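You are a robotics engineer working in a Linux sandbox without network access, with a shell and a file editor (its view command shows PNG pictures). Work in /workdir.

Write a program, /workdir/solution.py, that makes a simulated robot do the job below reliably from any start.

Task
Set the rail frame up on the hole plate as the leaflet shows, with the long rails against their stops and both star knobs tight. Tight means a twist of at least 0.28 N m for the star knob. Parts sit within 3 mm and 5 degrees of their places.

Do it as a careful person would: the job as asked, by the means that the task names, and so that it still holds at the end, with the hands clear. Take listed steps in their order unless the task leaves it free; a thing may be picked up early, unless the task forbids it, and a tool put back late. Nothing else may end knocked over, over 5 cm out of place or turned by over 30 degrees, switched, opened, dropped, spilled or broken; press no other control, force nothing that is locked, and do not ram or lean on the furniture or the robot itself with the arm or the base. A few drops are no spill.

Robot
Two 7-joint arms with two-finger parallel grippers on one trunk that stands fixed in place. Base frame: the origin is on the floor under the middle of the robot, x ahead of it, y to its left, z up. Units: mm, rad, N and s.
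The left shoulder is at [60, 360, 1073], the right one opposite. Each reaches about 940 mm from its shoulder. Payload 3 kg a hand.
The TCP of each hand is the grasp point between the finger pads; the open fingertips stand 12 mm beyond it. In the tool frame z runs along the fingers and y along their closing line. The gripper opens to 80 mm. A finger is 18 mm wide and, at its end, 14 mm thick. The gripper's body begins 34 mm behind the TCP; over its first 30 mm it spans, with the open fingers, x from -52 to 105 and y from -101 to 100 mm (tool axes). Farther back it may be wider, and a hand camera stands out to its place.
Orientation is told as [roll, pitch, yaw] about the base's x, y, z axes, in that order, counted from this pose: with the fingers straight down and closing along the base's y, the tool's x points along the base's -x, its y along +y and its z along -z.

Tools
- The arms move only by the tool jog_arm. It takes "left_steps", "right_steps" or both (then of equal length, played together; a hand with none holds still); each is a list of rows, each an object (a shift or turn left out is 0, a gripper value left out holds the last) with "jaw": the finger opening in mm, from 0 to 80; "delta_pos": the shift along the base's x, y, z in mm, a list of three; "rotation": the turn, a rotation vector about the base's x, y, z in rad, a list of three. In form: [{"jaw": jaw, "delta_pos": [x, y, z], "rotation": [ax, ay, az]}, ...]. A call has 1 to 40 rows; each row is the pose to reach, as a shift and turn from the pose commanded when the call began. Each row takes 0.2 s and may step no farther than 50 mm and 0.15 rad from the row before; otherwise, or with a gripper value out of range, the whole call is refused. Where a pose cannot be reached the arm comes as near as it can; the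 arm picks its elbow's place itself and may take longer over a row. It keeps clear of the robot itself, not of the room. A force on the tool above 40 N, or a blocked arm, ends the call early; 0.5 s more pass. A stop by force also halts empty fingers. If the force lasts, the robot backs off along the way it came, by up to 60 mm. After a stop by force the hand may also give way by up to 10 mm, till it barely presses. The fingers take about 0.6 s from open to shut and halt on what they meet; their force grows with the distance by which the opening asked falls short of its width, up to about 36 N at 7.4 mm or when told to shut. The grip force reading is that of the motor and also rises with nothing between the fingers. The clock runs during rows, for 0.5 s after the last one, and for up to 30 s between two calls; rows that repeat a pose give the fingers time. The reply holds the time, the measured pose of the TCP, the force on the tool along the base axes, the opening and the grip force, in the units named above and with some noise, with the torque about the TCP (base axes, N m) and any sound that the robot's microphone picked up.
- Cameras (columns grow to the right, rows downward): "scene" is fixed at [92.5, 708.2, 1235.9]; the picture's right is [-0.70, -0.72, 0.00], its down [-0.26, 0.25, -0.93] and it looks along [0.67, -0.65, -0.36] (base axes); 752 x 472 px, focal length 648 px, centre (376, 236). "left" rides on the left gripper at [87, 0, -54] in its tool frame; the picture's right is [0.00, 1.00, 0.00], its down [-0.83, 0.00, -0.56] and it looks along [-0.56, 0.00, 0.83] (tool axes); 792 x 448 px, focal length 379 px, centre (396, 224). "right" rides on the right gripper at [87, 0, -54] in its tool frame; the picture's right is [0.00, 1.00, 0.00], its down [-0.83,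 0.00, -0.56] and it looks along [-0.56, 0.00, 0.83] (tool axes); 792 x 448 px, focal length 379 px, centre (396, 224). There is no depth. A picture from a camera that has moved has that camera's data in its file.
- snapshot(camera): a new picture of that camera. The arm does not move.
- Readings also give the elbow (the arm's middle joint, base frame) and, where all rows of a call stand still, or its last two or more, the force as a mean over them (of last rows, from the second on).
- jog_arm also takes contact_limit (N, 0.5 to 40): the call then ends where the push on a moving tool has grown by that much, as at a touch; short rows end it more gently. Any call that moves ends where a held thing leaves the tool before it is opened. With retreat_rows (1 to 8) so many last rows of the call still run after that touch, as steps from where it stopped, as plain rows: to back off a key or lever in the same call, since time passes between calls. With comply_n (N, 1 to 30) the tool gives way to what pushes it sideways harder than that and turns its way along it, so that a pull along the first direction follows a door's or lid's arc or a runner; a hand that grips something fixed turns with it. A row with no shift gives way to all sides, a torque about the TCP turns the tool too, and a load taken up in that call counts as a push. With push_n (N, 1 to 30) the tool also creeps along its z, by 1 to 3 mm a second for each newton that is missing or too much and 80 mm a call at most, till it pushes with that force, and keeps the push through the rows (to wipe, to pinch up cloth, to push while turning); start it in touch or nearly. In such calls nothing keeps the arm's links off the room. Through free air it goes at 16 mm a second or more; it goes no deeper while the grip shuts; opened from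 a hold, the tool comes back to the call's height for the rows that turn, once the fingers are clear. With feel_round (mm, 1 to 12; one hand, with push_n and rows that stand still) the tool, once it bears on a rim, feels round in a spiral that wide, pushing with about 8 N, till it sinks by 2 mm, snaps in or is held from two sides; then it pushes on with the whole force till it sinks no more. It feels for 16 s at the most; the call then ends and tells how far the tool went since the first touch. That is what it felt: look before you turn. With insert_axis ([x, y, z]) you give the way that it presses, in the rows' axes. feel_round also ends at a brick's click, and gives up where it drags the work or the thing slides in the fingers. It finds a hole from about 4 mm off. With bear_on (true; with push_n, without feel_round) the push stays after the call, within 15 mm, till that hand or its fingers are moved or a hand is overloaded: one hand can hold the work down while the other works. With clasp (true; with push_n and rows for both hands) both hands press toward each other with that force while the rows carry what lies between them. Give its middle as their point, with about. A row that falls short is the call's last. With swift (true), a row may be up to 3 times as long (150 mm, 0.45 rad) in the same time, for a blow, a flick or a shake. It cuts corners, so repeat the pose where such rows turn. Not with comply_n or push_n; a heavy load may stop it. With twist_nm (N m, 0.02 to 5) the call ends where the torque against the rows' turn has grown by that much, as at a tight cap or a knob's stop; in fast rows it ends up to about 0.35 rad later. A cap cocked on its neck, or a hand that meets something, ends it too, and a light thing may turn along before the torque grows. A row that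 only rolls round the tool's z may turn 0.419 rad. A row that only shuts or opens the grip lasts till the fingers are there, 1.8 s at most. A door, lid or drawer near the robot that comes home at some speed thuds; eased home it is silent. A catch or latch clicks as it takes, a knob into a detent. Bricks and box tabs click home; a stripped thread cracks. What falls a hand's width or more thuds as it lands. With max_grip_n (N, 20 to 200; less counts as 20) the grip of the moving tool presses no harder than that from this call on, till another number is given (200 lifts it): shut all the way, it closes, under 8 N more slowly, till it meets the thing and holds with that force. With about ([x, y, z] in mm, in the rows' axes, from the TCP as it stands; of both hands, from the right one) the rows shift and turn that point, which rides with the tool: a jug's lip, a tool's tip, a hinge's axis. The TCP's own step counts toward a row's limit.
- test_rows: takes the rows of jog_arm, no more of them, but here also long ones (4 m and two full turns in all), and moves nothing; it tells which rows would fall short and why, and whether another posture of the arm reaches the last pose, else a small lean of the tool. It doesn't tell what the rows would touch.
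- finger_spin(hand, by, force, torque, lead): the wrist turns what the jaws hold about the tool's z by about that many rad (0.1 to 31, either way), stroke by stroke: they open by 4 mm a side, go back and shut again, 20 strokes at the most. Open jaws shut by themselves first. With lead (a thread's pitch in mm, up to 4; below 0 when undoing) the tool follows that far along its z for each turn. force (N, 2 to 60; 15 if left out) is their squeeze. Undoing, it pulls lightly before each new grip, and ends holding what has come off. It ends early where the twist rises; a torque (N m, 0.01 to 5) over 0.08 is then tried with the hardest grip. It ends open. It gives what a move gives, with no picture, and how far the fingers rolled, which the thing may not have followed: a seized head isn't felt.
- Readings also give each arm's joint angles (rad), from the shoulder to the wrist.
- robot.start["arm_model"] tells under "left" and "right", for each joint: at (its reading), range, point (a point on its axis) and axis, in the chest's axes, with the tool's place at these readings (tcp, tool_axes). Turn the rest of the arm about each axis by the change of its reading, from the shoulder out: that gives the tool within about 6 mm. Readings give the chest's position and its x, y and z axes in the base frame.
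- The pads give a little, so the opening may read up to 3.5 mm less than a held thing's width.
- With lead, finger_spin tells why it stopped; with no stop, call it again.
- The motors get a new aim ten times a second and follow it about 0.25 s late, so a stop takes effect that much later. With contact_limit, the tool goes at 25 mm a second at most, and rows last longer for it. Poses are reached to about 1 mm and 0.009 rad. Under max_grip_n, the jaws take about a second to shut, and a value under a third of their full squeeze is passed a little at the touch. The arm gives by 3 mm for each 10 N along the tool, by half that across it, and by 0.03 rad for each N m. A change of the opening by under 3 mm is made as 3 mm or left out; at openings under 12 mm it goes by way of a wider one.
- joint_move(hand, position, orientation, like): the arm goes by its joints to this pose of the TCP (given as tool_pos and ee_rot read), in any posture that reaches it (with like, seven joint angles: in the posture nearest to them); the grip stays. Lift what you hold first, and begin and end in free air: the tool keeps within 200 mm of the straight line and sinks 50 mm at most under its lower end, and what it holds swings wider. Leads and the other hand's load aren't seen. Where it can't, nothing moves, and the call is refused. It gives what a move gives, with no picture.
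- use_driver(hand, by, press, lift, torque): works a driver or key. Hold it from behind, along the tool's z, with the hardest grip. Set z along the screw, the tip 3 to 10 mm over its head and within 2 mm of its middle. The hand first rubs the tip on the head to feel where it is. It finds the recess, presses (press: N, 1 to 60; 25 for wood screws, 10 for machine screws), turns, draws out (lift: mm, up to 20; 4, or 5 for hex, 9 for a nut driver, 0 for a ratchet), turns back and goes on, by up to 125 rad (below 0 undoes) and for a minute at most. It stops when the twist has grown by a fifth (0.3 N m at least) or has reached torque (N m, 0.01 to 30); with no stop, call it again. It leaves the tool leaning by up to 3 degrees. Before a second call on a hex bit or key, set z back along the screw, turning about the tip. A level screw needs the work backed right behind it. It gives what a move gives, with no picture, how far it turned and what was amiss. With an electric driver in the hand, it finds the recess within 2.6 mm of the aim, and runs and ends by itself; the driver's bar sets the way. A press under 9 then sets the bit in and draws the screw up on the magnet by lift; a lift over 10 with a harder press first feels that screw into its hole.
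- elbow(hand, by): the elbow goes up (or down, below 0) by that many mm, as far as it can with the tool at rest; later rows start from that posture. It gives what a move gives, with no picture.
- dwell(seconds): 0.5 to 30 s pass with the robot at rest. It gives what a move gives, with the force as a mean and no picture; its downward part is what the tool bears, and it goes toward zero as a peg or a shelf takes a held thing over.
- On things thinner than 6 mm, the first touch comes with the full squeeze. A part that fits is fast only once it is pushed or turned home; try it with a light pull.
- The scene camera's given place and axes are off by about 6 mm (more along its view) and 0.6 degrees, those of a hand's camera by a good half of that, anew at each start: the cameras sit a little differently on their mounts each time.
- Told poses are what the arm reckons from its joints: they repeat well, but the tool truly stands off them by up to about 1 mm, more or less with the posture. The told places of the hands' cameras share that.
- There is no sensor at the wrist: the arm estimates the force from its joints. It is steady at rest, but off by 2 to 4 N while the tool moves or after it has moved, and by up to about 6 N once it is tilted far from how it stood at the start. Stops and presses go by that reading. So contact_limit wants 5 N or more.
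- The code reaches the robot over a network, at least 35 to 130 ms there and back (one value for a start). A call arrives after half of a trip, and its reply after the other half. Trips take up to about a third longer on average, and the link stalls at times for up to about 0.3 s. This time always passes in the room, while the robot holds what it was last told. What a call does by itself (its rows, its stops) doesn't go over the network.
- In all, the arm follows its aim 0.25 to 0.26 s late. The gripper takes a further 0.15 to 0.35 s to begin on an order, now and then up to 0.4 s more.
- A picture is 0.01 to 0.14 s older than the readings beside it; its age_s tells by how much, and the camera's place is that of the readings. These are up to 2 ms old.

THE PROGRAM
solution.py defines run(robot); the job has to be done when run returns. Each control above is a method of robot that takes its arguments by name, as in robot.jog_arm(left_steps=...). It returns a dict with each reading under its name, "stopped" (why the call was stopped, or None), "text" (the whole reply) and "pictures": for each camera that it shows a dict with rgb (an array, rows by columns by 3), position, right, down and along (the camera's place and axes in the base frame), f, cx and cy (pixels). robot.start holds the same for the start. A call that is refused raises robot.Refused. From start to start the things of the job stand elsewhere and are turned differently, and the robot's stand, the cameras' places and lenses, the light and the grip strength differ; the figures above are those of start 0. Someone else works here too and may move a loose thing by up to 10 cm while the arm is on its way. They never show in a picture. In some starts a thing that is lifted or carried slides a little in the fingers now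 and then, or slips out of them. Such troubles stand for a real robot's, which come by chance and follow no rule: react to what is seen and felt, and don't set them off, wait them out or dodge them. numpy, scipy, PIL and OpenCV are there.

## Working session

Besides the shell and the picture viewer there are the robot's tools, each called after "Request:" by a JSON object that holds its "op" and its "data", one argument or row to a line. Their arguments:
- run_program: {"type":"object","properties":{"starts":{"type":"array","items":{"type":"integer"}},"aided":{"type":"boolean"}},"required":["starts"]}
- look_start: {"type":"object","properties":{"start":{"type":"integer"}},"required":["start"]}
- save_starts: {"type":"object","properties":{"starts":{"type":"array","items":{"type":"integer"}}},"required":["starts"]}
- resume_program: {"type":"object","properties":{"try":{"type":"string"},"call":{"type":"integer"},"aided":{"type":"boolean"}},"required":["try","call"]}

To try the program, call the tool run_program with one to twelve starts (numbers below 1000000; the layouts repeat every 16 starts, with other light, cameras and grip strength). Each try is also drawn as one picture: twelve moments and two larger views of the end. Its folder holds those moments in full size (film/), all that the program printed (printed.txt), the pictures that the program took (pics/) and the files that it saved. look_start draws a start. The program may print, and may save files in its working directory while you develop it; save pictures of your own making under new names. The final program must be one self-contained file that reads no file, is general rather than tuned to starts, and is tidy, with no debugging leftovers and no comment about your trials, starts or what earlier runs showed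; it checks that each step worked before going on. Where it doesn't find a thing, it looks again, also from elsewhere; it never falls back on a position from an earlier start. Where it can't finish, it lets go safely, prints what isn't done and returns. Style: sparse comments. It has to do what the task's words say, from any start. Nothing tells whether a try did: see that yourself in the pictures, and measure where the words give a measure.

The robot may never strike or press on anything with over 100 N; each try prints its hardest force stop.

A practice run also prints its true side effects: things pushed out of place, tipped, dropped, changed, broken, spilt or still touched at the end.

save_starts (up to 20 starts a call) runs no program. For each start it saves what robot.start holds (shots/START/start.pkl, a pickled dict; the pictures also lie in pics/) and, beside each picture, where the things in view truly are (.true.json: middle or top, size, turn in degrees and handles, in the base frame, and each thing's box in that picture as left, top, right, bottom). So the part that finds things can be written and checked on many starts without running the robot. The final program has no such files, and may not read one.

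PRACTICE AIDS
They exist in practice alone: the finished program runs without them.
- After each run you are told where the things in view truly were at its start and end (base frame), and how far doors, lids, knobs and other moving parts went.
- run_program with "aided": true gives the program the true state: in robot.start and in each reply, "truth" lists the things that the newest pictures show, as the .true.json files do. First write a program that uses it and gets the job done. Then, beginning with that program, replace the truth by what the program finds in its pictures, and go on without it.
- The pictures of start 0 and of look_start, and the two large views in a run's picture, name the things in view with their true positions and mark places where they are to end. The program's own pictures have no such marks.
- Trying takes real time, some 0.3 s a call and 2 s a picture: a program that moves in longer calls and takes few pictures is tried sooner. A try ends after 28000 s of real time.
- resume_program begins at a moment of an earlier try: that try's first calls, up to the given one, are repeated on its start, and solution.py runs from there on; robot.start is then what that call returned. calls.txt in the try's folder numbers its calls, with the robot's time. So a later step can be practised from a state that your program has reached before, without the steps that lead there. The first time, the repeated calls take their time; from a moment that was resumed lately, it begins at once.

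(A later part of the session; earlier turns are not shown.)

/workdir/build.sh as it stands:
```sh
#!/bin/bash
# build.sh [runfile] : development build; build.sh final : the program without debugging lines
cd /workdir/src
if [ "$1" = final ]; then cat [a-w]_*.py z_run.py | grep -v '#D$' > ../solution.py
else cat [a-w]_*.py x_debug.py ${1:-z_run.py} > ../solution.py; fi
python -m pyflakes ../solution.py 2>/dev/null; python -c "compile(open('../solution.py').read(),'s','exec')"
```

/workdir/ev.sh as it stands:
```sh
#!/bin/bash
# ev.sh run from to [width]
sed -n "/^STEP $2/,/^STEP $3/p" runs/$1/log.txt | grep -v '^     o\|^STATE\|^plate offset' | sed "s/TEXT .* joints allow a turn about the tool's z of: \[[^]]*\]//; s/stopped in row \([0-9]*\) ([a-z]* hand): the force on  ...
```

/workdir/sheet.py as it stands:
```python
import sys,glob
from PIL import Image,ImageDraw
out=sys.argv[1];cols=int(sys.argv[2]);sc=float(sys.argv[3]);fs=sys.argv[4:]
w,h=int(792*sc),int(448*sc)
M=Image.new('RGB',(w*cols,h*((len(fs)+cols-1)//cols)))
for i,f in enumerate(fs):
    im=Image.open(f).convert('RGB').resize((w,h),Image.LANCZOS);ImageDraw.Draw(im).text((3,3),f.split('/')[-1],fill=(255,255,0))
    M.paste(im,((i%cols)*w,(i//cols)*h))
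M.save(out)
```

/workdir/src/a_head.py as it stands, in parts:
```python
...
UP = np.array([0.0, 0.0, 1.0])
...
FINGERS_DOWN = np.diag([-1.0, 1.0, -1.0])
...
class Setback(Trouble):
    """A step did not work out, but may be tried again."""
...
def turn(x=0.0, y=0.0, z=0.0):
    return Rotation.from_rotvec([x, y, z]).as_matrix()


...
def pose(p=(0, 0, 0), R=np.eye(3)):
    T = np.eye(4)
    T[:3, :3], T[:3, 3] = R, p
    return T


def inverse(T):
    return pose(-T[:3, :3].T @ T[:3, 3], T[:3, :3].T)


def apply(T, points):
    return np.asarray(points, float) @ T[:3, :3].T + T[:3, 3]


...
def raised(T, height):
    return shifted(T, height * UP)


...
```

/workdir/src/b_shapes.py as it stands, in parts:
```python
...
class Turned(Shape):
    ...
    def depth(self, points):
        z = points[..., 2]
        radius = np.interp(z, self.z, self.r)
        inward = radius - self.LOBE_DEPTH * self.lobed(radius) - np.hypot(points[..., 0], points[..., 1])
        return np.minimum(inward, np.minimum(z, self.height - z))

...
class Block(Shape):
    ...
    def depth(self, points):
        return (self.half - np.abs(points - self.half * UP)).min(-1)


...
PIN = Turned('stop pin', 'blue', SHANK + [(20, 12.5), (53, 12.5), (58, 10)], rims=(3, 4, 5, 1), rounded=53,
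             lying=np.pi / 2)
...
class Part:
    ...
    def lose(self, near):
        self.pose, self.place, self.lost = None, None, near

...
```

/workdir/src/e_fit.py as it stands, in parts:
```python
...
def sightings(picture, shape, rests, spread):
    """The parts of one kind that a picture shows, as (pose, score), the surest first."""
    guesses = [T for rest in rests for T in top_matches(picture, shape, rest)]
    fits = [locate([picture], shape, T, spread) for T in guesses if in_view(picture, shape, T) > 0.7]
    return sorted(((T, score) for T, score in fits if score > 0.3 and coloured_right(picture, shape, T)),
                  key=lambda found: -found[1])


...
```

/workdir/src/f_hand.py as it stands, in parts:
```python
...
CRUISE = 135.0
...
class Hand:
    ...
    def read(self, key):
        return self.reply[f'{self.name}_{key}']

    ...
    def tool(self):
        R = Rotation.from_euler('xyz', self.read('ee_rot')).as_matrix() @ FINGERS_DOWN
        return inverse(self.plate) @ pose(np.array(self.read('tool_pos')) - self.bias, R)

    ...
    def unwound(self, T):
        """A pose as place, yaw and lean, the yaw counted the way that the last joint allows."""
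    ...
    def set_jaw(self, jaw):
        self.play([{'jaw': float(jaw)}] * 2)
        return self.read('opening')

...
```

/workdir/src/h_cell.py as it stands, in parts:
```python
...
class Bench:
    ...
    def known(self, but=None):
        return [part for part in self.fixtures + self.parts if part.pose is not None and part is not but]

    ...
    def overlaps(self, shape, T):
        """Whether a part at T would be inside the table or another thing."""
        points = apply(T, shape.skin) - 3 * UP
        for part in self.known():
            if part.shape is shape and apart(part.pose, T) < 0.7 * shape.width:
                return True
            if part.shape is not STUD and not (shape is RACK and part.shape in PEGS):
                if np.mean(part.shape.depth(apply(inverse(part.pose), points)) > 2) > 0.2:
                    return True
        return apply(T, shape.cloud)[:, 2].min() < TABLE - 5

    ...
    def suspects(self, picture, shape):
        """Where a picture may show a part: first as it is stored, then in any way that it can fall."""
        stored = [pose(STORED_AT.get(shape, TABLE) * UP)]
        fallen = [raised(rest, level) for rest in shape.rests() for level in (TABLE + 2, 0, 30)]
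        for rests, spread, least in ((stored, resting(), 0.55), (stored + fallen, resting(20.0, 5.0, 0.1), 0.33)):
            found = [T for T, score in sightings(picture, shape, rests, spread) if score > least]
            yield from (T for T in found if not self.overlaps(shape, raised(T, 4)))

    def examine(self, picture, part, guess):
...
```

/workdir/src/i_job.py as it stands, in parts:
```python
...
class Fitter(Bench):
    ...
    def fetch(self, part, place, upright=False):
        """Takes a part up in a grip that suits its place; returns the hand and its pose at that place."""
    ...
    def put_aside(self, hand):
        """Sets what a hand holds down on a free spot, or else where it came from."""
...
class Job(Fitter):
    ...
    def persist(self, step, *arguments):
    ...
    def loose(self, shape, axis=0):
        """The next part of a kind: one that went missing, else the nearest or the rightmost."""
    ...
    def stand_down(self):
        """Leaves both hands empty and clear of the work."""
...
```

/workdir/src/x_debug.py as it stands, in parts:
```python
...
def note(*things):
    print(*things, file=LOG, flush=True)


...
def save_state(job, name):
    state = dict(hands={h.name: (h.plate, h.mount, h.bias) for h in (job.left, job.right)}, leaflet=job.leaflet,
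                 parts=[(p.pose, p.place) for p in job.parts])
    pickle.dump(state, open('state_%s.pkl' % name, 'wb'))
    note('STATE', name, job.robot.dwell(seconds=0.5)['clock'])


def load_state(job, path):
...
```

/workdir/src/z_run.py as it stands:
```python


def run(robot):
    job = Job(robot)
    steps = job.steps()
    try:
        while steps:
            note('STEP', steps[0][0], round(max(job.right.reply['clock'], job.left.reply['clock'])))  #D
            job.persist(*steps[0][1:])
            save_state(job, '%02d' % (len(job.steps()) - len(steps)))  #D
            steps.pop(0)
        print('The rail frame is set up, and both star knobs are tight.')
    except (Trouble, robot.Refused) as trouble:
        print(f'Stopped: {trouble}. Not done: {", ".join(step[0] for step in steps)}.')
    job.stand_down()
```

```bash
cd /workdir && python - <<'E'
def sub(f,a,b):
    s=open(f).read(); assert s.count(a)==1,(f,a,s.count(a)); open(f,'w').write(s.replace(a,b))
sub('src/h_cell.py','''        points = apply(T, shape.skin) - 3 * UP
''','''        inside = np.clip(shape.skin[:, 2], shape.skin[:, 2].min() + 3, shape.height - 3)
        points = apply(T, np.c_[shape.skin[:, :2], inside])
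''')
sub('src/h_cell.py','''            found = [T for T, score in sightings(picture, shape, rests, spread) if score > least]
            yield from (T for T in found if not self.overlaps(shape, raised(T, 4)))
''','''            for T, score in sightings(picture, shape, rests, spread):
                middle = apply(T, shape.height / 2 * UP)
                sight = middle + np.linspace(-0.5, 0.5, 80)[:, None] * (picture.eye - middle)
                twin = any(part.shape is shape and shape.depth(apply(inverse(part.pose), sight)).max() > 0
                           for part in self.known())
                if score > least and not twin and not self.overlaps(shape, raised(T, 4)):
                    yield T
''')
E
cat > src/y_drop.py <<'E'


DROP = [None]
_travel = Hand.travel
def travel(self, T, jaw=None):
    if self.part and DROP[0] is not None:
        share, DROP[0] = DROP[0], None
        a, b = self.unwound(self.tool), self.unwound(T)
        x = a + share * (b - a)
        _travel(self, pose([x[0], x[1], CRUISE], turn(z=x[3]) @ turn(x[4], x[5]) @ FINGERS_DOWN))
        part, self.part = self.part, None
        note('DROP', part.shape.name, self.tool[:3, 3])
        self.set_jaw(self.width + 8)
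        self.robot.dwell(seconds=3)
        part.lose(self.tool)
        for t in self.robot.snapshot(camera='scene').get('truth') or []:
            if t['name'].split()[-1] == part.shape.name.split()[-1] and (t['tilt'] or t['name'][:4] not in 'stop'):
                note('   TRUTH', t['name'], np.array(t['centre']) - [780, -20, 768], t['yaw'], 'tilt', t['tilt'])
        raise Setback('dropped on purpose')
    return _travel(self, T, jaw)
Hand.travel = travel


def trial(job, name, share, step, *arguments):
    DROP[0] = share
    note('STEP', name)
    t0 = max(job.right.reply['clock'], job.left.reply['clock'])
    try:
        job.persist(step, *arguments)
        print(name, 'OK', round(max(job.right.reply['clock'], job.left.reply['clock']) - t0))
    except Trouble as e:
        print(name, 'FAILED', e)
        job.parts = [p for p in job.parts if p.lost is None]
        job.stand_down()
    save_state(job, name.replace(' ', ''))


def aside(job, shape, place):
    part = job.loose(shape)
    hand, put = job.fetch(part, place)
    hand.travel(raised(put, 40))
    job.put_aside(hand)
E
cat src/y_drop.py > src/y_t.py; cat >> src/y_t.py <<'E'


def run(robot):
    job = Job(robot)
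    load_state(job, '/workdir/runs/017_start204/state_00.pkl')
    trial(job, 'pin1', 0.7, job.set_part, PIN, pose([-100, -125, -20]))
E
./build.sh y_t.py; grep -n dwell runs/017_start204/calls.txt | head -3
```

```text
46:46 82.6 s dwell
62:62 105.0 s dwell
79:79 128.9 s dwell
```

Request:
{"op": "resume_program", "data": {
  "try": "017_start204",
  "call": 46,
  "aided": true
}}

```text
start 204: the program ran to its end; ended at 322 s after 110 calls; force stops 0; side effects: none; picture: runs/018_start204/film.png
truly, at the start (base frame, mm): stop pin middle [694.0, 285.0, 775.0], turned -77.0 degrees; stop pin middle [705.0, 236.0, 775.0], turned -77.0 degrees; stop pin middle [742.0, 296.0, 775.0], turned -77.0 degrees; stop pin middle [754.0, 247.0, 775.0], turned -77.0 degrees; stop pin middle [791.0, 307.0, 775.0], turned -77.0 degrees; stop pin middle [802.0, 259.0, 775.0], turned -77.0 degrees; earth post middle [851.0, 270.0, 778.0], turned -77.0 degrees; long frame rail middle [627.0, 182.0, 755.0], turned -88.0 degrees; short frame rail middle [675.0, -283.0, 755.0], turned -5.0 degrees; clamp bar middle [812.0, -392.0, 756.0], turned 1.0 degrees; thrust washer middle [677.0, -393.0, 754.0], turned -89.0 degrees; long frame rail middle [577.0, -198.0, 755.0], turned -91.0 degrees; short frame rail middle [792.0, -275.0, 755.0], turned 16.0 degrees; clamp bar middle [813.0, -447.0, 756.0], turned 1.0 degrees; thrust washer middle [678.0, -448.0, 754.0], turned -89.0 degrees; star knob middle [687.0, 394.0, 757.0], turned -76.0 degrees
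truly, at the end (base frame, mm): stop pin middle [680.0, -145.0, 777.0], turned 121.0 degrees; stop pin middle [802.0, 259.0, 775.0], turned -77.0 degrees; earth post middle [851.0, 270.0, 778.0], turned -77.0 degrees; long frame rail middle [627.0, 182.0, 755.0], turned -88.0 degrees; short frame rail middle [675.0, -283.0, 755.0], turned -5.0 degrees; clamp bar middle [812.0, -392.0, 756.0], turned 1.0 degrees; thrust washer middle [677.0, -393.0, 754.0], turned -89.0 degrees; long frame rail middle [577.0, -198.0, 755.0], turned -91.0 degrees; short frame rail middle [792.0, -275.0, 755.0], turned 16.0 degrees; clamp bar middle [813.0, -447.0, 756.0], turned 1.0 degrees; thrust washer middle [678.0, -448.0, 754.0], turned -89.0 degrees; star knob middle [845.0, 398.0, 757.0], turned -100.0 degrees; bar rest middle [773.0, -420.0, 748.0], turned -89.0 degrees; frame leaflet middle [1039.0, 73.0, 873.0], turned -79.0 degrees; pin block middle [772.0, 277.0, 753.0], turned -77.0 degrees
Setback: dropped on purpose.
Setback: the stop pin slipped out of the fingers.
pin1 OK 238
```

```bash
cd /workdir; ./ev.sh 018_start204 pin1 zzz 200; ls runs/018_start204/*.jpg
```

```text
STEP pin1
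 85.1 l jog 9 [-86.66 304.75 67.13] F [-0.8, -0.8, -2.1] jaw 36.0 0.1 
refind stop pin [-87.15 304.78 -22.04] [-0.48 -0.07 0.02] 0.73 True
 86.7 l jog 4 [-86.94 304.5 46.64] F [2.1, -1.3, -1.0] jaw 36.0 0.1 
 88.5 l jog 6 c9.0 [-87.14 305.1 25.64] F [0.9, -1.4, -0.6] jaw 36.0 0.1 
 89.8 l jog 2 [-87.14 305.1 25.64] F [-0.4, -0.8, 0.0] jaw 24.4 27.6 
 91.4 l jog 5 [-87.14 304.9 52.74] F [-0.1, -0.8, -3.6] jaw 24.4 27.6 
 94.4 l jog 12 [-96.65 3.89 135.34] F [-0.5, 0.1, -3.5] jaw 24.4 27.8 
DROP stop pin [-96.65 3.89 135.34]
 96.0 l jog 2 [-96.55 3.89 135.34] F [0.0, 0.2, -0.6] jaw 33.6 0.0 
 TRUTH stop pin [-40. 17. 13.] -75.0 tilt 90
SETBACK dropped on purpose
 101.2 l jog 5 [-126.15 3.95 189.94] F [0.0, -1.4, -1.8] jaw 80.0 0.1 
refind short rail [-104.45 -262.69 -27.96] [-0.64 0.18 0.07] 0.74 True
 105.5 l jog 5 [-70.38 -43.24 133.94] F [0.0, -0.6, -0.5] jaw 80.0 0.1 
 107.2 l jog 5 [-69.88 77.58 136.16] F [-0.7, -1.8, -1.8] jaw 80.0 0.0 
examine stop pin [-67.89 9.12 10.9 ] -> [-68.18 9.34 12.29] axis [ 0.96 0.26 -0.02] 0.66 [np.True_, np.True_, np.True_] False
 111.1 l jog 11 [-60.45 11.15 59.82] F [0.1, -1.0, -0.5] jaw 26.8 0.1 
refind stop pin [-69.06 9.63 12.12] [-0.88 0.29 -0.17] 0.82 True
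 112.7 l jog 4 [-61.01 11.85 37.56] F [-0.1, -0.4, 0.9] jaw 26.8 0.1 
 114.2 l jog 5 c9.0 [-61.61 12.24 18.06] F [0.1, -0.9, -0.5] jaw 26.8 0.0 
 115.6 l jog 2 [-61.61 12.14 18.26] F [0.2, -0.7, 0.7] jaw 15.2 28.2 
 117.2 l jog 5 [-61.01 12.45 45.26] F [0.7, -0.3, -3.4] jaw 15.2 27.7 
 118.4 l jog 3 [-61.91 11.94 134.96] F [0.0, -0.4, -1.9] jaw 15.2 28.0 
grip stop pin [0.09 0.04 0.02] [ 0.03 13.68 3.13] 0.86 0.89
meeting [-74.31 0.58 184.05] [ 0.12 -0.79 -0.6 ] [-94.1 -29.51 210.39] [ 0.12 0.79 -0.6 ] (np.float64(576.7911571610018), np.float64(-1.3005801690603533)) (np.float64(535.086755947273), np.float64(-0.
 128.2 l jog 40 [-73.52 1.36 182.14] F [-0.8, -1.2, -3.6] jaw 15.2 27.7 
 129.3 l jog 3 [-74.22 0.76 184.14] F [1.0, -1.0, -4.2] jaw 15.2 27.7 
 134.5 r jog 23 [-109.47 -132.72 288.03] F [1.4, -0.7, 4.2] jaw 35.6 0.1 
 136.5 r jog 7 [-97.71 -52.46 229.13] F [1.9, -1.1, 4.2] jaw 35.6 0.1 
 138.6 r jog 7 c9.0 [-93.64 -30. 210.33] F [0.8, -0.6, 4.1] jaw 35.6 0.1 
 140.0 r jog 2 [-93.84 -30. 210.23] F [-1.2, -0.9, 4.0] jaw 24.4 27.9 
 141.2 l jog 2 [-73.82 0.96 184.24] F [1.3, -1.1, -2.0] jaw 26.4 0.0 
 142.8 l jog 5 [-77.25 24.85 202.04] F [0.3, -1.5, -1.4] jaw 26.4 0.1 
 144.3 l jog 5 [-89.15 103.64 261.74] F [-0.2, -2.1, -1.5] jaw 26.4 0.0 
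 148.5 l jog 18 [-310.15 490.35 260.24] F [0.9, -2.8, -0.7] jaw 26.4 0.1 
 157.2 r jog 40 [-100.17 -24.44 134.23] F [1.0, -0.1, 1.7] jaw 24.4 28.4 
 158.4 r jog 3 [-100.86 -25.14 63.23] F [0.1, 0.2, 1.0] jaw 24.4 28.0 
grip stop pin [ 0.8 0.23 -0.36] [12.63 30.31 -0.34] 0.7 0.81
 160.0 r jog 2 [-100.09 -24.99 57.18] F [-1.8, 0.8, 1.5] jaw 24.4 27.8 
 161.9 r jog 7 c9.0 [-99.49 -25.19 46.28] F [-0.9, 0.2, 1.3] jaw 24.4 28.1 
 163.5 r jog 5 c9.0 [-99.59 -25.09 32.48] F [0.6, -0.4, 1.3] jaw 24.4 27.8 
 164.9 r jog 2 [-99.59 -25.09 32.48] F [0.6, -0.1, 1.2] jaw 36.4 0.0 
 166.5 r jog 5 [-99.79 -25.59 74.98] F [0.5, 0.6, 1.9] jaw 36.4 0.0 
refind stop pin [-100.02 -25.52 -20.13] [-0.02 -0.52 -0.13] 0.73 True
 167.8 r jog 2 [-100.82 -24.98 69.71] F [-0.5, 0.2, 1.0] jaw 36.4 0.0 
refind stop pin [-99.95 -25.49 -20.21] [ 0.08 0.03 -0.08] 0.71 True
 169.3 r jog 4 [-99.47 -25.25 47.68] F [-0.2, 0.8, 1.4] jaw 36.4 0.1 
 170.9 r jog 5 c9.0 [-99.87 -26.15 28.28] F [0.8, 0.3, 2.3] jaw 36.4 0.0 
 172.3 r jog 2 [-99.97 -25.96 28.48] F [1.1, 1.0, 2.0] jaw 24.4 28.0 
 173.8 r jog 5 [-99.67 -26.25 54.88] F [-0.6, -0.5, -0.8] jaw 24.4 28.8 
 175.2 r jog 9 [-99.26 -45.95 134.68] F [0.4, 0.1, 0.8] jaw 0.0 20.2 stopped in row 4 (right hand): the held thing left the tool; the commanded pose is now the measured one 
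 | stopped in row 4 (right hand): the held thing left the tool; the commanded pose is now the measured one
SETBACK the stop pin slipped out of the fingers
 176.7 r jog 5 [-129.46 -45.71 189.78] F [1.2, 1.4, 1.4] jaw 80.0 0.1 
refind short rail [-104.76 -262.65 -28.17] [-0.3 0.04 -0.21] 0.81 True
refind short rail [ 11.43 -253.78 -28.05] [-1.31 0.65 -0.15] 0.77 True
 188.3 r jog 40 [-281.4 -419.02 249.11] F [0.3, 0.2, 1.3] jaw 80.0 0.2 
 190.7 r jog 9 [-309.42 -490.37 259.81] F [0.4, -0.3, 1.1] jaw 80.0 0.1 
 199.3 l jog 40 [-179.66 33.62 154.54] F [-0.2, 0.0, -1.1] jaw 80.0 0.1 
 201.7 l jog 9 [-154.45 -53.05 134.84] F [0.7, -1.1, -1.2] jaw 80.0 0.1 
 203.4 l jog 5 [-154.29 67.22 135.06] F [-0.1, 0.5, -1.7] jaw 80.0 0.1 
examine stop pin [-112.34 -18.98 -11.91] -> [-108.69 -24.24 10.25] axis [-0.41 0.91 0.02] 0.37 [np.True_, np.True_, np.True_] False
 213.1 l jog 40 [-284.88 422.55 240.19] F [-0.2, -1.8, 0.7] jaw 80.0 0.0 
 215.5 l jog 9 [-309.56 489.72 260.19] F [-0.6, -1.9, -0.3] jaw 80.0 0.0 
 224.1 r jog 40 [-120.16 -0.54 57.51] F [-0.3, 1.5, 1.0] jaw 36.0 0.0 
refind stop pin [-109. -22.92 10.36] [-0.31 1.32 0.1 ] 0.51 True
 225.6 r jog 4 [-119.91 0.55 34.24] F [0.3, -0.3, 1.1] jaw 36.0 0.1 
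 227.2 r jog 5 c9.0 [-120.7 -0.16 14.84] F [1.3, 0.1, 1.4] jaw 36.0 0.0 
 228.6 r jog 2 [-120.6 -0.16 15.04] F [1.3, 0.5, 1.9] jaw 24.0 28.3 
 230.2 r jog 5 [-120.71 0.34 42.24] F [-0.4, 0.6, -0.5] jaw 24.0 28.1 
 231.8 r jog 5 [-121.21 0.24 134.64] F [0.3, 1.6, -0.9] jaw 24.0 27.9 
grip stop pin [-0.11 0.31 0.69] [ 0.28 2.39 -1.32] 0.59 0.62
meeting [-78.1 16.55 193.29] [ 0.38 0.68 -0.63] [-84.14 38.14 207.4 ] [-0.14 -0.76 -0.63] (np.float64(534.1868048404639), np.float64(1.5350911712289466)) (np.float64(603.7923707756883), np.float64(-0.
 235.9 r jog 12 [-77.61 16.2 194.21] F [0.7, -0.1, 1.6] jaw 24.0 27.9 
 242.0 l jog 28 [-64.41 136.73 289.89] F [0.5, -0.5, -3.0] jaw 36.0 0.1 
 243.8 l jog 6 [-79.31 61.52 227.19] F [0.2, 0.3, -0.7] jaw 36.0 0.1 
 246.2 l jog 8 c9.0 [-83.94 37.33 207.76] F [0.9, 0.4, -0.9] jaw 36.0 0.0 
 247.5 l jog 2 [-83.84 37.23 208.06] F [0.6, -0.4, -0.3] jaw 24.4 27.8 
 248.9 r jog 2 [-77.31 16.5 194.11] F [1.3, 0.1, 4.3] jaw 35.2 0.1 
 250.5 r jog 5 [-89.3 -4.06 212.91] F [0.7, -1.0, 2.6] jaw 35.2 0.0 
 252.1 r jog 5 [-126.93 -71.87 275.21] F [1.3, 0.2, 4.0] jaw 35.2 0.0 
 260.7 r jog 40 [-308.11 -484.35 261.11] F [-0.2, 0.1, -0.7] jaw 35.2 0.1 
 261.6 r jog 2 [-309.88 -490.46 260.61] F [0.4, 0.4, 0.9] jaw 35.2 0.2 
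 270.3 l jog 40 [-99.96 -25.19 63.46] F [0.0, -1.8, -1.6] jaw 24.4 28.2 
grip stop pin [ 0.14 0.2 -1.84] [-7.23 7.9 0.07] 0.76 0.86
 271.9 l jog 2 [-98.67 -24.7 57.7 ] F [-1.3, -1.6, -0.7] jaw 24.4 27.9 
 272.8 l jog 2 [-99.27 -25.91 56.8 ] F [-0.3, -0.3, -0.5] jaw 24.4 27.8 
 273.8 l jog 2 [-100.07 -24.71 57.2 ] F [0.7, -1.2, -1.9] jaw 24.4 28.5 
 275.6 l jog 6 c9.0 [-99.07 -25.11 47.1 ] F [-0.3, -0.8, -1.2] jaw 24.4 28.1 
 277.1 l jog 5 c9.0 [-98.97 -24.81 33.7 ] F [-0.9, -1.7, -1.7] jaw 24.4 27.6 
 278.5 l jog 2 [-98.77 -24.9 34.1 ] F [-0.4, -1.0, -2.2] jaw 36.4 0.0 
 280.1 l jog 5 [-98.77 -25.4 76. ] F [-0.3, -1.9, -3.4] jaw 36.4 0.0 
refind stop pin [-100.26 -24.9 -20.18] [-0.26 0.1 -0.18] 0.76 True
 289.0 l jog 40 [-261.4 369.74 230.34] F [0.0, 0.7, -0.4] jaw 36.4 0.1 
 292.2 l jog 13 [-309.95 490.88 260.44] F [-0.1, -0.7, -0.7] jaw 36.4 0.1 
 300.7 r jog 40 [-137.64 -106.63 157.71] F [-0.6, 0.4, 0.7] jaw 35.2 0.1 
 303.7 r jog 12 [-100.79 -24.33 69.31] F [0.3, 1.0, 1.3] jaw 35.2 0.0 
refind stop pin [-100.72 -25.49 -20.25] [-0.47 -0.59 -0.07] 0.75 True
 305.2 r jog 4 [-100.58 -25.51 47.7 ] F [1.0, -0.7, 1.3] jaw 35.2 0.1 
 306.8 r jog 5 c9.0 [-100.38 -25.81 28.4 ] F [-0.2, 0.5, 2.7] jaw 35.2 0.1 
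 308.2 r jog 2 [-100.38 -25.71 28.4 ] F [0.1, 0.7, 2.6] jaw 24.8 28.0 
 309.7 r jog 5 [-100.48 -25.41 54.9 ] F [-0.1, 0.4, -0.3] jaw 24.8 28.5 
 312.1 r jog 9 [-100.25 -124.51 59.8 ] F [0.9, 0.3, -0.7] jaw 24.8 27.7 
grip stop pin [-0.13 0.27 -0.28] [-0.23 -2.44 0.02] 0.81 0.84
 313.6 r jog 2 [ -99.71 -126.44 53.24] F [0.5, 0.3, 0.8] jaw 24.8 27.9 
 314.6 r jog 2 [-100.22 -125.04 52.74] F [0.4, 1.3, 0.5] jaw 24.8 27.9 
 316.4 r jog 6 c9.0 [ -99.92 -125.34 42.74] F [1.2, -0.6, -0.1] jaw 24.8 27.1 
 318.0 r jog 5 c9.0 [-100.32 -125.34 28.74] F [-0.2, -1.5, 0.4] jaw 24.8 27.8 
 319.3 r jog 2 [-100.22 -124.64 29.24] F [0.0, -0.1, 2.1] jaw 35.6 0.1 
 320.9 r jog 5 [-100.42 -124.94 70.94] F [-0.1, 0.7, 0.2] jaw 35.6 0.1 
sits stop pin [-0.02 0.13 -0.35] -1 0.73
runs/018_start204/o001_examine_stop.jpg
runs/018_start204/o002_examine_stop.jpg
runs/018_start204/o003_examine_stop.jpg
runs/018_start204/o004_grip_stop.jpg
runs/018_start204/o005_meet_stop.jpg
runs/018_start204/o006_grip_stop.jpg
runs/018_start204/o007_examine_stop.jpg
runs/018_start204/o008_examine_stop.jpg
runs/018_start204/o009_examine_stop.jpg
runs/018_start204/o010_refind_stop.jpg
runs/018_start204/o011_grip_stop.jpg
runs/018_start204/o012_meet_stop.jpg
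runs/018_start204/o013_grip_stop.jpg
runs/018_start204/o014_grip_stop.jpg
runs/018_start204/o015_sits_stop.jpg
```

View /workdir/runs/018_start204/film.png

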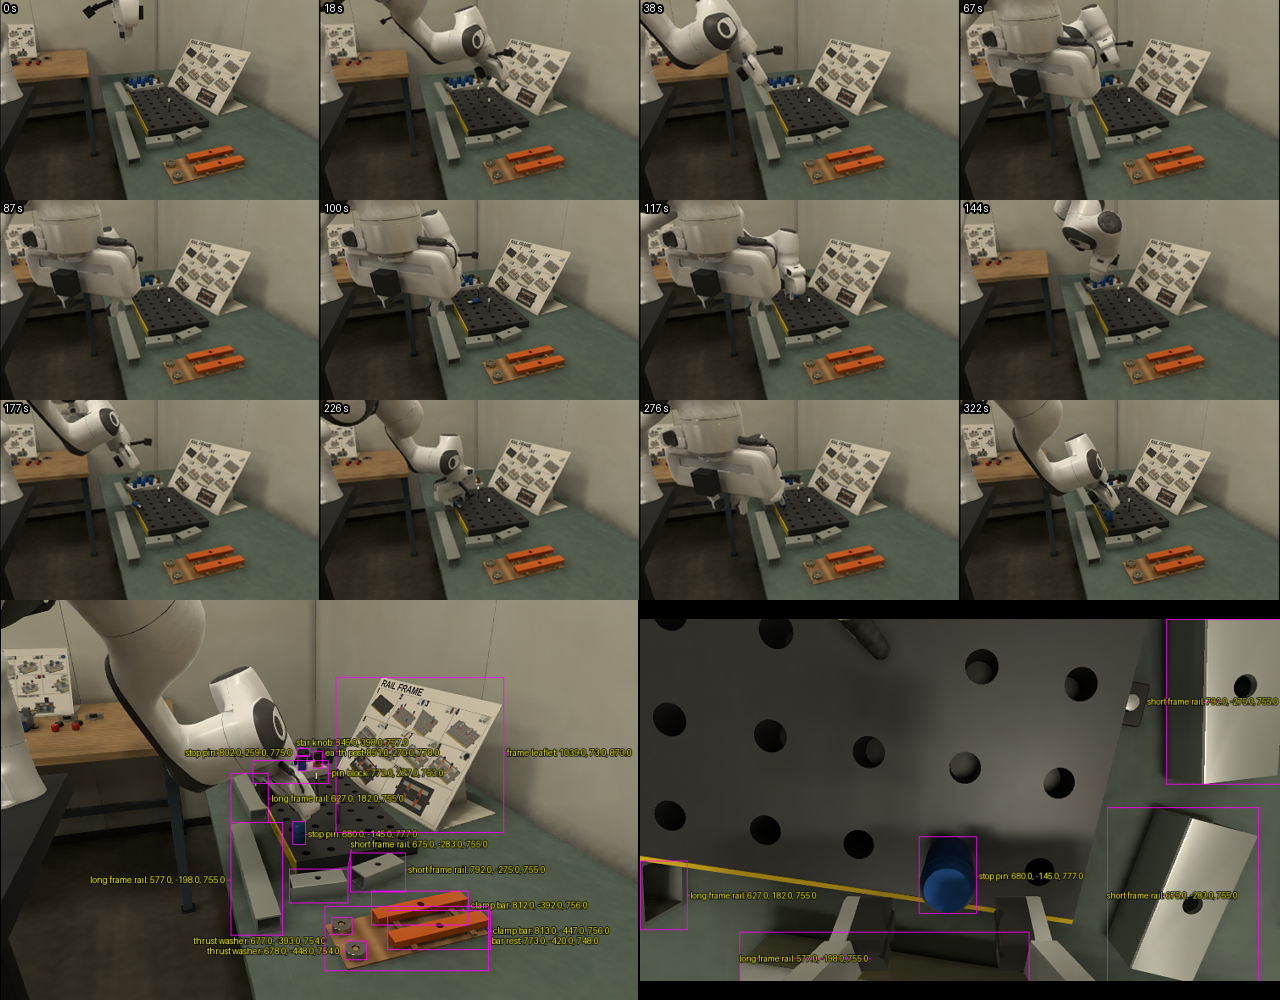

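```bash
cd /workdir && python sheet.py tmp/s.png 2 0.95 runs/018_start204/o00[7-9]*.jpg runs/018_start204/o01[0-2]*.jpg
```

```text
(no output)
```

View /workdir/tmp/s.png

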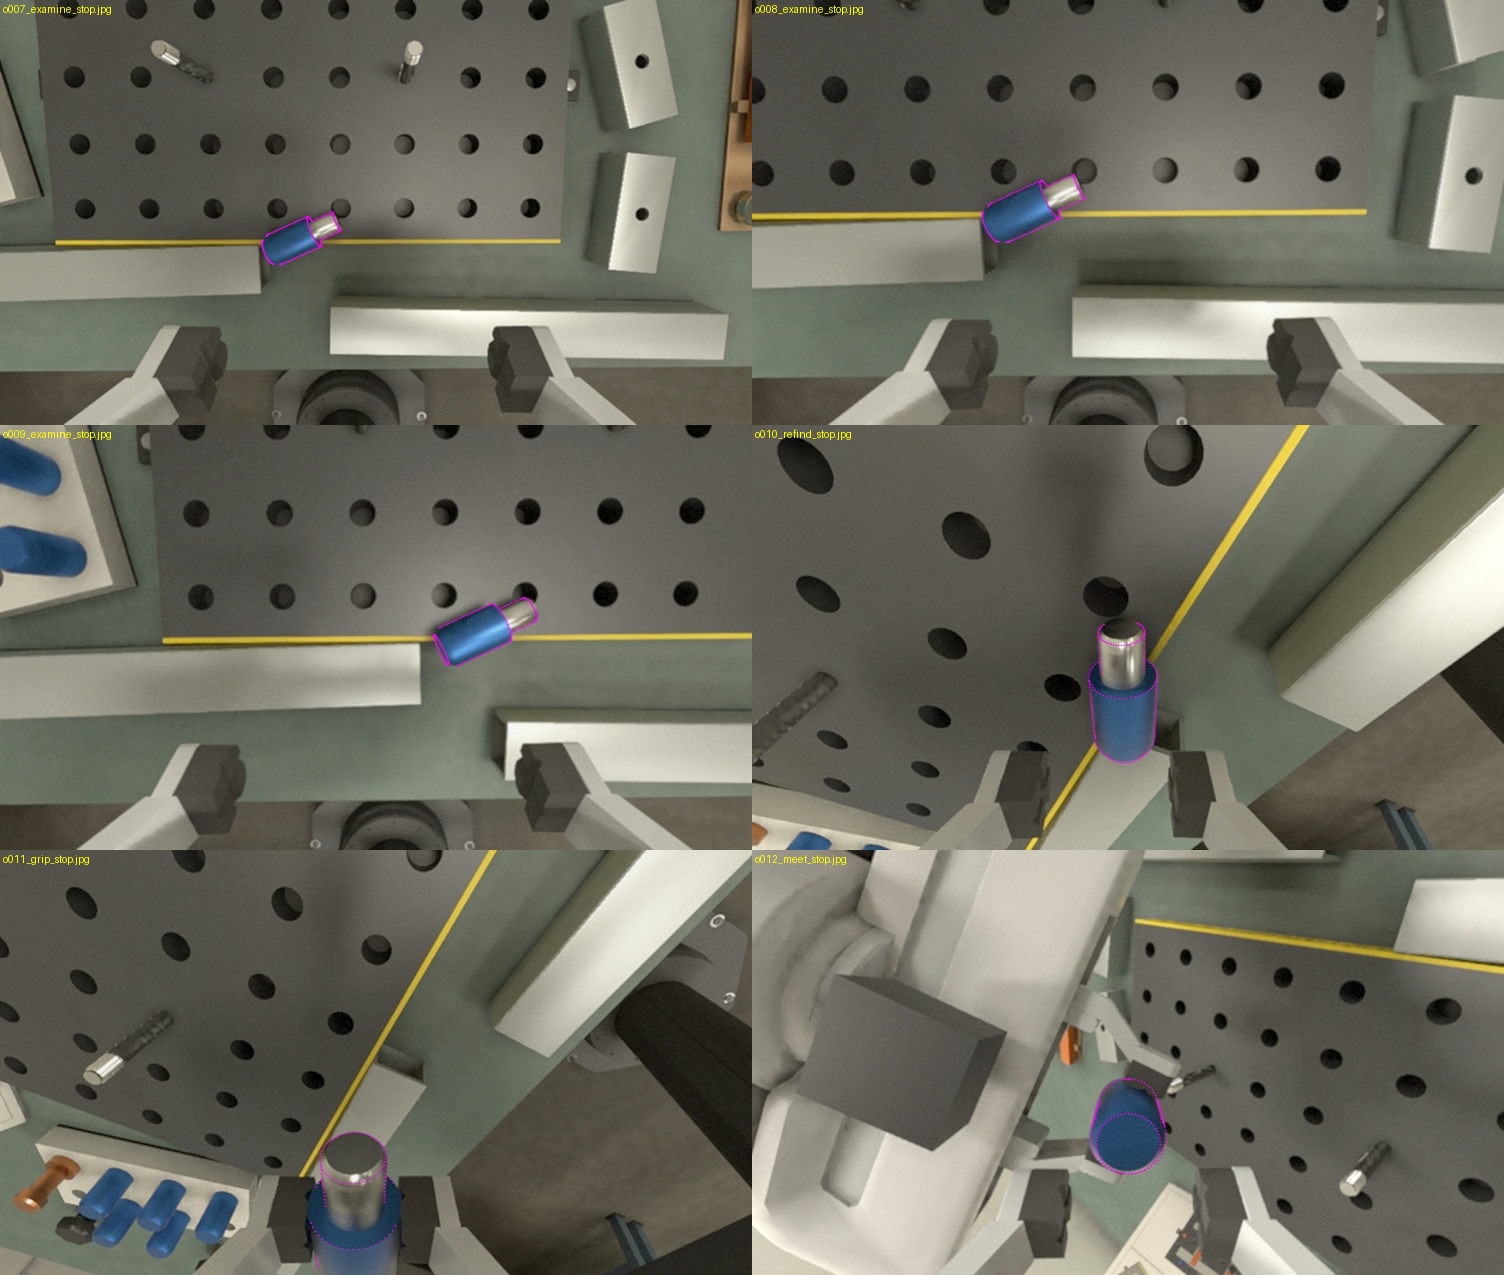

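```bash
cd /workdir && cat src/y_drop.py > src/y_t.py; cat >> src/y_t.py <<'E'


def run(robot):
    job = Job(robot)
    rng = np.random.default_rng(int(robot.start['pictures']['scene']['rgb'].sum()))
    steps = job.steps()
    pins = rng.choice([1, 2, 3, 4, 5, 6], 1)
    chosen = ['stop pin %d' % n for n in pins] + ['earth post', rng.choice(['left', 'right']) + ' short rail', rng.choice(['left', 'right']) + rng.choice([' washer', ' clamp bar']), rng.choice(['left', 'right']) + ' star knob']
    if rng.random() < 0.3: chosen.append(rng.choice(['far', 'near']) + ' long rail')
    for name, *step in steps:
        share = (rng.random() * (0.15 if rng.random() < 0.5 else 0.9)) if name in chosen else None
        DROP[0] = share
        note('STEP', name, round(max(job.right.reply['clock'], job.left.reply['clock'])))
        try:
            job.persist(*step)
        except Trouble as e:
            print(name, 'FAILED', e)
            note('FAILED', e)
            job.parts = [p for p in job.parts if p.lost is None]
            job.stand_down()
        except ValueError as e:
            print(name, 'ValueError', e)
        except IndexError as e:
            print(name, 'IndexError', e)
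        save_state(job, '%02d' % [s[0] for s in steps].index(name))
    job.stand_down()
E
sed -i "s/raise Setback('dropped on purpose')/raise Setback('DROP ' + part.shape.name)/" src/y_drop.py src/y_t.py
./build.sh y_t.py
```

```text
(no output)
```

Request:
{"op": "run_program", "data": {
  "starts": [208,209,210,212,213,214,215,217,218,219,221,223],
  "aided": true
}}

```text
start 208: the program ran to its end; ended at 1794 s after 800 calls; force stops 0; side effects: none; picture: runs/019_start208/film.png
truly, at the start (base frame, mm): stop pin middle [709.0, 314.0, 775.0], turned -92.0 degrees; stop pin middle [708.0, 264.0, 775.0], turned -92.0 degrees; stop pin middle [759.0, 312.0, 775.0], turned -92.0 degrees; stop pin middle [758.0, 262.0, 775.0], turned -92.0 degrees; stop pin middle [809.0, 310.0, 775.0], turned -92.0 degrees; stop pin middle [808.0, 260.0, 775.0], turned -92.0 degrees; earth post middle [858.0, 259.0, 778.0], turned -92.0 degrees; long frame rail middle [575.0, 163.0, 755.0], turned -91.0 degrees; short frame rail middle [697.0, -326.0, 755.0], turned 2.0 degrees; clamp bar middle [806.0, -411.0, 756.0], turned -7.0 degrees; thrust washer middle [672.0, -394.0, 754.0], turned -97.0 degrees; long frame rail middle [594.0, -245.0, 755.0], turned -86.0 degrees; short frame rail middle [830.0, -296.0, 755.0], turned 20.0 degrees; clamp bar middle [799.0, -466.0, 756.0], turned -7.0 degrees; thrust washer middle [665.0, -449.0, 754.0], turned -97.0 degrees; star knob middle [743.0, 386.0, 757.0], turned -96.0 degrees
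truly, at the end (base frame, mm): stop pin middle [679.0, -146.0, 777.0], turned -124.0 degrees; stop pin middle [880.0, 105.0, 777.0], turned -114.0 degrees; stop pin middle [830.0, 155.0, 777.0], turned -101.0 degrees; stop pin middle [680.0, 105.0, 777.0], turned -108.0 degrees; stop pin middle [880.0, -145.0, 777.0], turned -141.0 degrees; stop pin middle [730.0, 155.0, 777.0], turned -102.0 degrees; earth post middle [866.0, 198.0, 764.0], turned 154.0 degrees; long frame rail middle [712.0, -19.0, 783.0], turned -90.0 degrees; short frame rail middle [781.0, 54.0, 783.0], turned 0.0 degrees; clamp bar middle [780.0, -95.0, 804.0], turned 0.0 degrees; thrust washer middle [763.0, -144.0, 772.0], turned -80.0 degrees; long frame rail middle [848.0, -19.0, 783.0], turned 90.0 degrees; short frame rail middle [780.0, -95.0, 783.0], turned 0.0 degrees; clamp bar middle [780.0, 55.0, 804.0], turned 0.0 degrees; thrust washer middle [780.0, 55.0, 814.0], turned -78.0 degrees; star knob middle [868.0, 441.0, 757.0], turned -113.0 degrees
Setback: DROP stop pin.
Setback: DROP earth post.
earth post FAILED the earth post was not found
Setback: DROP short rail.
Setback: the long rail could not be gripped at its end.
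Setback: DROP washer.
Setback: there is no way to grip the washer.
Setback: there is no way to grip the washer.
Setback: there is no way to grip the washer.
Setback: there is no way to grip the washer.
Setback: there is no way to grip the washer.
right washer FAILED it failed six times
Setback: DROP star knob.
Setback: there is no way to grip the fallen star knob.
Setback: there is no way to grip the fallen star knob.
Setback: there is no way to grip the fallen star knob.
Setback: there is no way to grip the fallen star knob.
Setback: there is no way to grip the fallen star knob.
left star knob FAILED it failed six times

start 209: the program ran to its end; ended at 2838 s after 1166 calls; force stops 0; side effects: fx long1 on the floor; picture: runs/019_start209/film.png
truly, at the start (base frame, mm): stop pin middle [726.0, 282.0, 775.0], turned -84.0 degrees; stop pin middle [732.0, 233.0, 775.0], turned -84.0 degrees; stop pin middle [776.0, 288.0, 775.0], turned -84.0 degrees; stop pin middle [781.0, 238.0, 775.0], turned -84.0 degrees; stop pin middle [826.0, 293.0, 775.0], turned -84.0 degrees; stop pin middle [831.0, 243.0, 775.0], turned -84.0 degrees; earth post middle [881.0, 249.0, 778.0], turned -84.0 degrees; long frame rail middle [622.0, 153.0, 755.0], turned -89.0 degrees; short frame rail middle [676.0, -299.0, 755.0], turned -2.0 degrees; clamp bar middle [810.0, -372.0, 756.0], turned 3.0 degrees; thrust washer middle [675.0, -379.0, 754.0], turned -87.0 degrees; long frame rail middle [584.0, -207.0, 755.0], turned -93.0 degrees; short frame rail middle [853.0, -250.0, 755.0], turned -13.0 degrees; clamp bar middle [813.0, -427.0, 756.0], turned 3.0 degrees; thrust washer middle [678.0, -434.0, 754.0], turned -87.0 degrees; star knob middle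 [611.0, 371.0, 757.0], turned -54.0 degrees
truly, at the end (base frame, mm): stop pin middle [880.0, 105.0, 777.0], turned -93.0 degrees; stop pin middle [680.0, -146.0, 777.0], turned -105.0 degrees; stop pin middle [680.0, 105.0, 777.0], turned -91.0 degrees; stop pin middle [830.0, 155.0, 777.0], turned -48.0 degrees; stop pin middle [730.0, 155.0, 777.0], turned -83.0 degrees; stop pin middle [880.0, -145.0, 777.0], turned -121.0 degrees; earth post middle [780.0, -195.0, 780.0], turned -58.0 degrees; long frame rail middle [712.0, -19.0, 783.0], turned -90.0 degrees; short frame rail middle [781.0, 54.0, 783.0], turned 0.0 degrees; clamp bar middle [781.0, 55.0, 804.0], turned 0.0 degrees; thrust washer middle [780.0, 54.0, 814.0], turned -48.0 degrees; long frame rail middle [165.0, -250.0, 15.0], turned 23.0 degrees; short frame rail middle [780.0, -96.0, 783.0], turned -180.0 degrees; clamp bar middle [780.0, -95.0, 804.0], turned -1.0 degrees; thrust washer middle [780.0, -96.0, 814.0], turned -28.0 degrees; star knob middle [828.0, 115.0, 785.0], turned -85.0 degrees
Setback: DROP stop pin.
Setback: the stop pin cannot be passed from hand to hand.
Setback: DROP earth post.
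Setback: there is no way to grip the fallen earth post.
Setback: there is no way to grip the fallen earth post.
Setback: there is no way to grip the fallen earth post.
Setback: there is no way to grip the fallen earth post.
Setback: DROP short rail.
Setback: there is no way to grip the fallen short rail.
Setback: DROP long rail.
far long rail FAILED the long rail was not found
Setback: DROP washer.
Setback: DROP star knob.
Setback: there is no way to grip the star knob.
left star knob FAILED the star knob was not found

start 210: the program ran to its end; ended at 2783 s after 1172 calls; force stops 0; side effects: none; picture: runs/019_start210/film.png
truly, at the start (base frame, mm): stop pin middle [710.0, 299.0, 775.0], turned -80.0 degrees; stop pin middle [718.0, 249.0, 775.0], turned -80.0 degrees; stop pin middle [759.0, 307.0, 775.0], turned -80.0 degrees; stop pin middle [767.0, 258.0, 775.0], turned -80.0 degrees; stop pin middle [808.0, 315.0, 775.0], turned -80.0 degrees; stop pin middle [817.0, 266.0, 775.0], turned -80.0 degrees; earth post middle [866.0, 274.0, 778.0], turned -80.0 degrees; long frame rail middle [592.0, 179.0, 755.0], turned -94.0 degrees; short frame rail middle [700.0, -264.0, 755.0], turned 8.0 degrees; clamp bar middle [863.0, -393.0, 756.0], turned 2.0 degrees; thrust washer middle [728.0, -398.0, 754.0], turned -88.0 degrees; long frame rail middle [610.0, -197.0, 755.0], turned -89.0 degrees; short frame rail middle [820.0, -331.0, 755.0], turned 1.0 degrees; clamp bar middle [865.0, -448.0, 756.0], turned 2.0 degrees; thrust washer middle [730.0, -453.0, 754.0], turned -88.0 degrees; star knob middle [743.0, 390.0, 757.0], turned -88.0 degrees
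truly, at the end (base frame, mm): stop pin middle [880.0, 105.0, 777.0], turned -92.0 degrees; stop pin middle [680.0, -145.0, 777.0], turned -111.0 degrees; stop pin middle [680.0, 105.0, 777.0], turned -90.0 degrees; stop pin middle [830.0, 155.0, 777.0], turned -89.0 degrees; stop pin middle [730.0, 155.0, 777.0], turned 125.0 degrees; stop pin middle [880.0, -145.0, 777.0], turned 147.0 degrees; earth post middle [919.0, 284.0, 753.0], turned -3.0 degrees; long frame rail middle [712.0, -19.0, 783.0], turned -90.0 degrees; short frame rail middle [779.0, 55.0, 783.0], turned 1.0 degrees; clamp bar middle [781.0, 54.0, 804.0], turned 0.0 degrees; thrust washer middle [780.0, 55.0, 814.0], turned -145.0 degrees; long frame rail middle [848.0, -20.0, 783.0], turned 90.0 degrees; short frame rail middle [780.0, -95.0, 783.0], turned 0.0 degrees; clamp bar middle [781.0, -96.0, 804.0], turned 0.0 degrees; thrust washer middle [780.0, -95.0, 814.0], turned -68.0 degrees; star knob middle [754.0, 352.0, 765.0], turned 118.0 degrees
Setback: DROP stop pin.
Setback: the stop pin slipped out of the fingers.
Setback: DROP earth post.
Setback: there is no way to grip the fallen earth post.
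Setback: there is no way to grip the fallen earth post.
Setback: there is no way to grip the fallen earth post.
Setback: there is no way to grip the fallen earth post.
Setback: there is no way to grip the fallen earth post.
earth post FAILED it failed six times
Setback: DROP short rail.
Setback: DROP washer.
Setback: the star knob slipped out of the fingers.
Setback: the star knob could not be taken.
Setback: the star knob could not be taken.
left star knob FAILED the star knob was not found
While clearing away: the right hand did not get where it was sent.
Setback: the right hand did not get where it was sent.
Setback: DROP star knob.

start 212: the program ran to its end; ended at 2366 s after 1227 calls; force stops 0; side effects: none; picture: runs/019_start212/film.png
truly, at the start (base frame, mm): stop pin middle [780.0, 313.0, 775.0], turned -112.0 degrees; stop pin middle [761.0, 267.0, 775.0], turned -112.0 degrees; stop pin middle [826.0, 294.0, 775.0], turned -112.0 degrees; stop pin middle [808.0, 248.0, 775.0], turned -112.0 degrees; stop pin middle [873.0, 275.0, 775.0], turned -112.0 degrees; stop pin middle [854.0, 229.0, 775.0], turned -112.0 degrees; earth post middle [900.0, 210.0, 778.0], turned -112.0 degrees; long frame rail middle [591.0, 196.0, 755.0], turned -83.0 degrees; short frame rail middle [700.0, -248.0, 755.0], turned 0.0 degrees; clamp bar middle [834.0, -421.0, 756.0], turned -26.0 degrees; thrust washer middle [713.0, -361.0, 754.0], turned -116.0 degrees; long frame rail middle [611.0, -183.0, 755.0], turned -90.0 degrees; short frame rail middle [843.0, -259.0, 755.0], turned 23.0 degrees; clamp bar middle [810.0, -470.0, 756.0], turned -26.0 degrees; thrust washer middle [689.0, -410.0, 754.0], turned -116.0 degrees; star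 knob middle [681.0, 343.0, 757.0], turned -112.0 degrees
truly, at the end (base frame, mm): stop pin middle [679.0, -145.0, 777.0], turned -146.0 degrees; stop pin middle [880.0, 104.0, 777.0], turned -137.0 degrees; stop pin middle [830.0, 155.0, 777.0], turned -121.0 degrees; stop pin middle [680.0, 105.0, 777.0], turned -146.0 degrees; stop pin middle [880.0, -145.0, 777.0], turned -149.0 degrees; stop pin middle [730.0, 155.0, 777.0], turned -124.0 degrees; earth post middle [816.0, 21.0, 781.0], turned -77.0 degrees; long frame rail middle [712.0, -19.0, 783.0], turned 90.0 degrees; short frame rail middle [781.0, 55.0, 783.0], turned 0.0 degrees; clamp bar middle [965.0, -510.0, 756.0], turned -48.0 degrees; long frame rail middle [821.0, -257.0, 786.0], turned -94.0 degrees; short frame rail middle [781.0, -95.0, 783.0], turned -1.0 degrees; clamp bar middle [924.0, -548.0, 756.0], turned -48.0 degrees; thrust washer middle [780.0, -95.0, 802.0], turned -77.0 degrees; star knob middle [780.0, 55.0, 835.0], turned -142.0 degrees
Setback: DROP stop pin.
Setback: DROP earth post.
Setback: there is no way to grip the fallen earth post.
Setback: there is no way to grip the fallen earth post.
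Setback: there is no way to grip the fallen earth post.
Setback: there is no way to grip the fallen earth post.
Setback: there is no way to grip the fallen earth post.
earth post FAILED it failed six times
Setback: DROP short rail.
Setback: the long rail does not go into its place.
far long rail FAILED there is no room to set the long rail down
While clearing away: there is no room to set the long rail down.
Setback: there is no way to grip the clamp bar.
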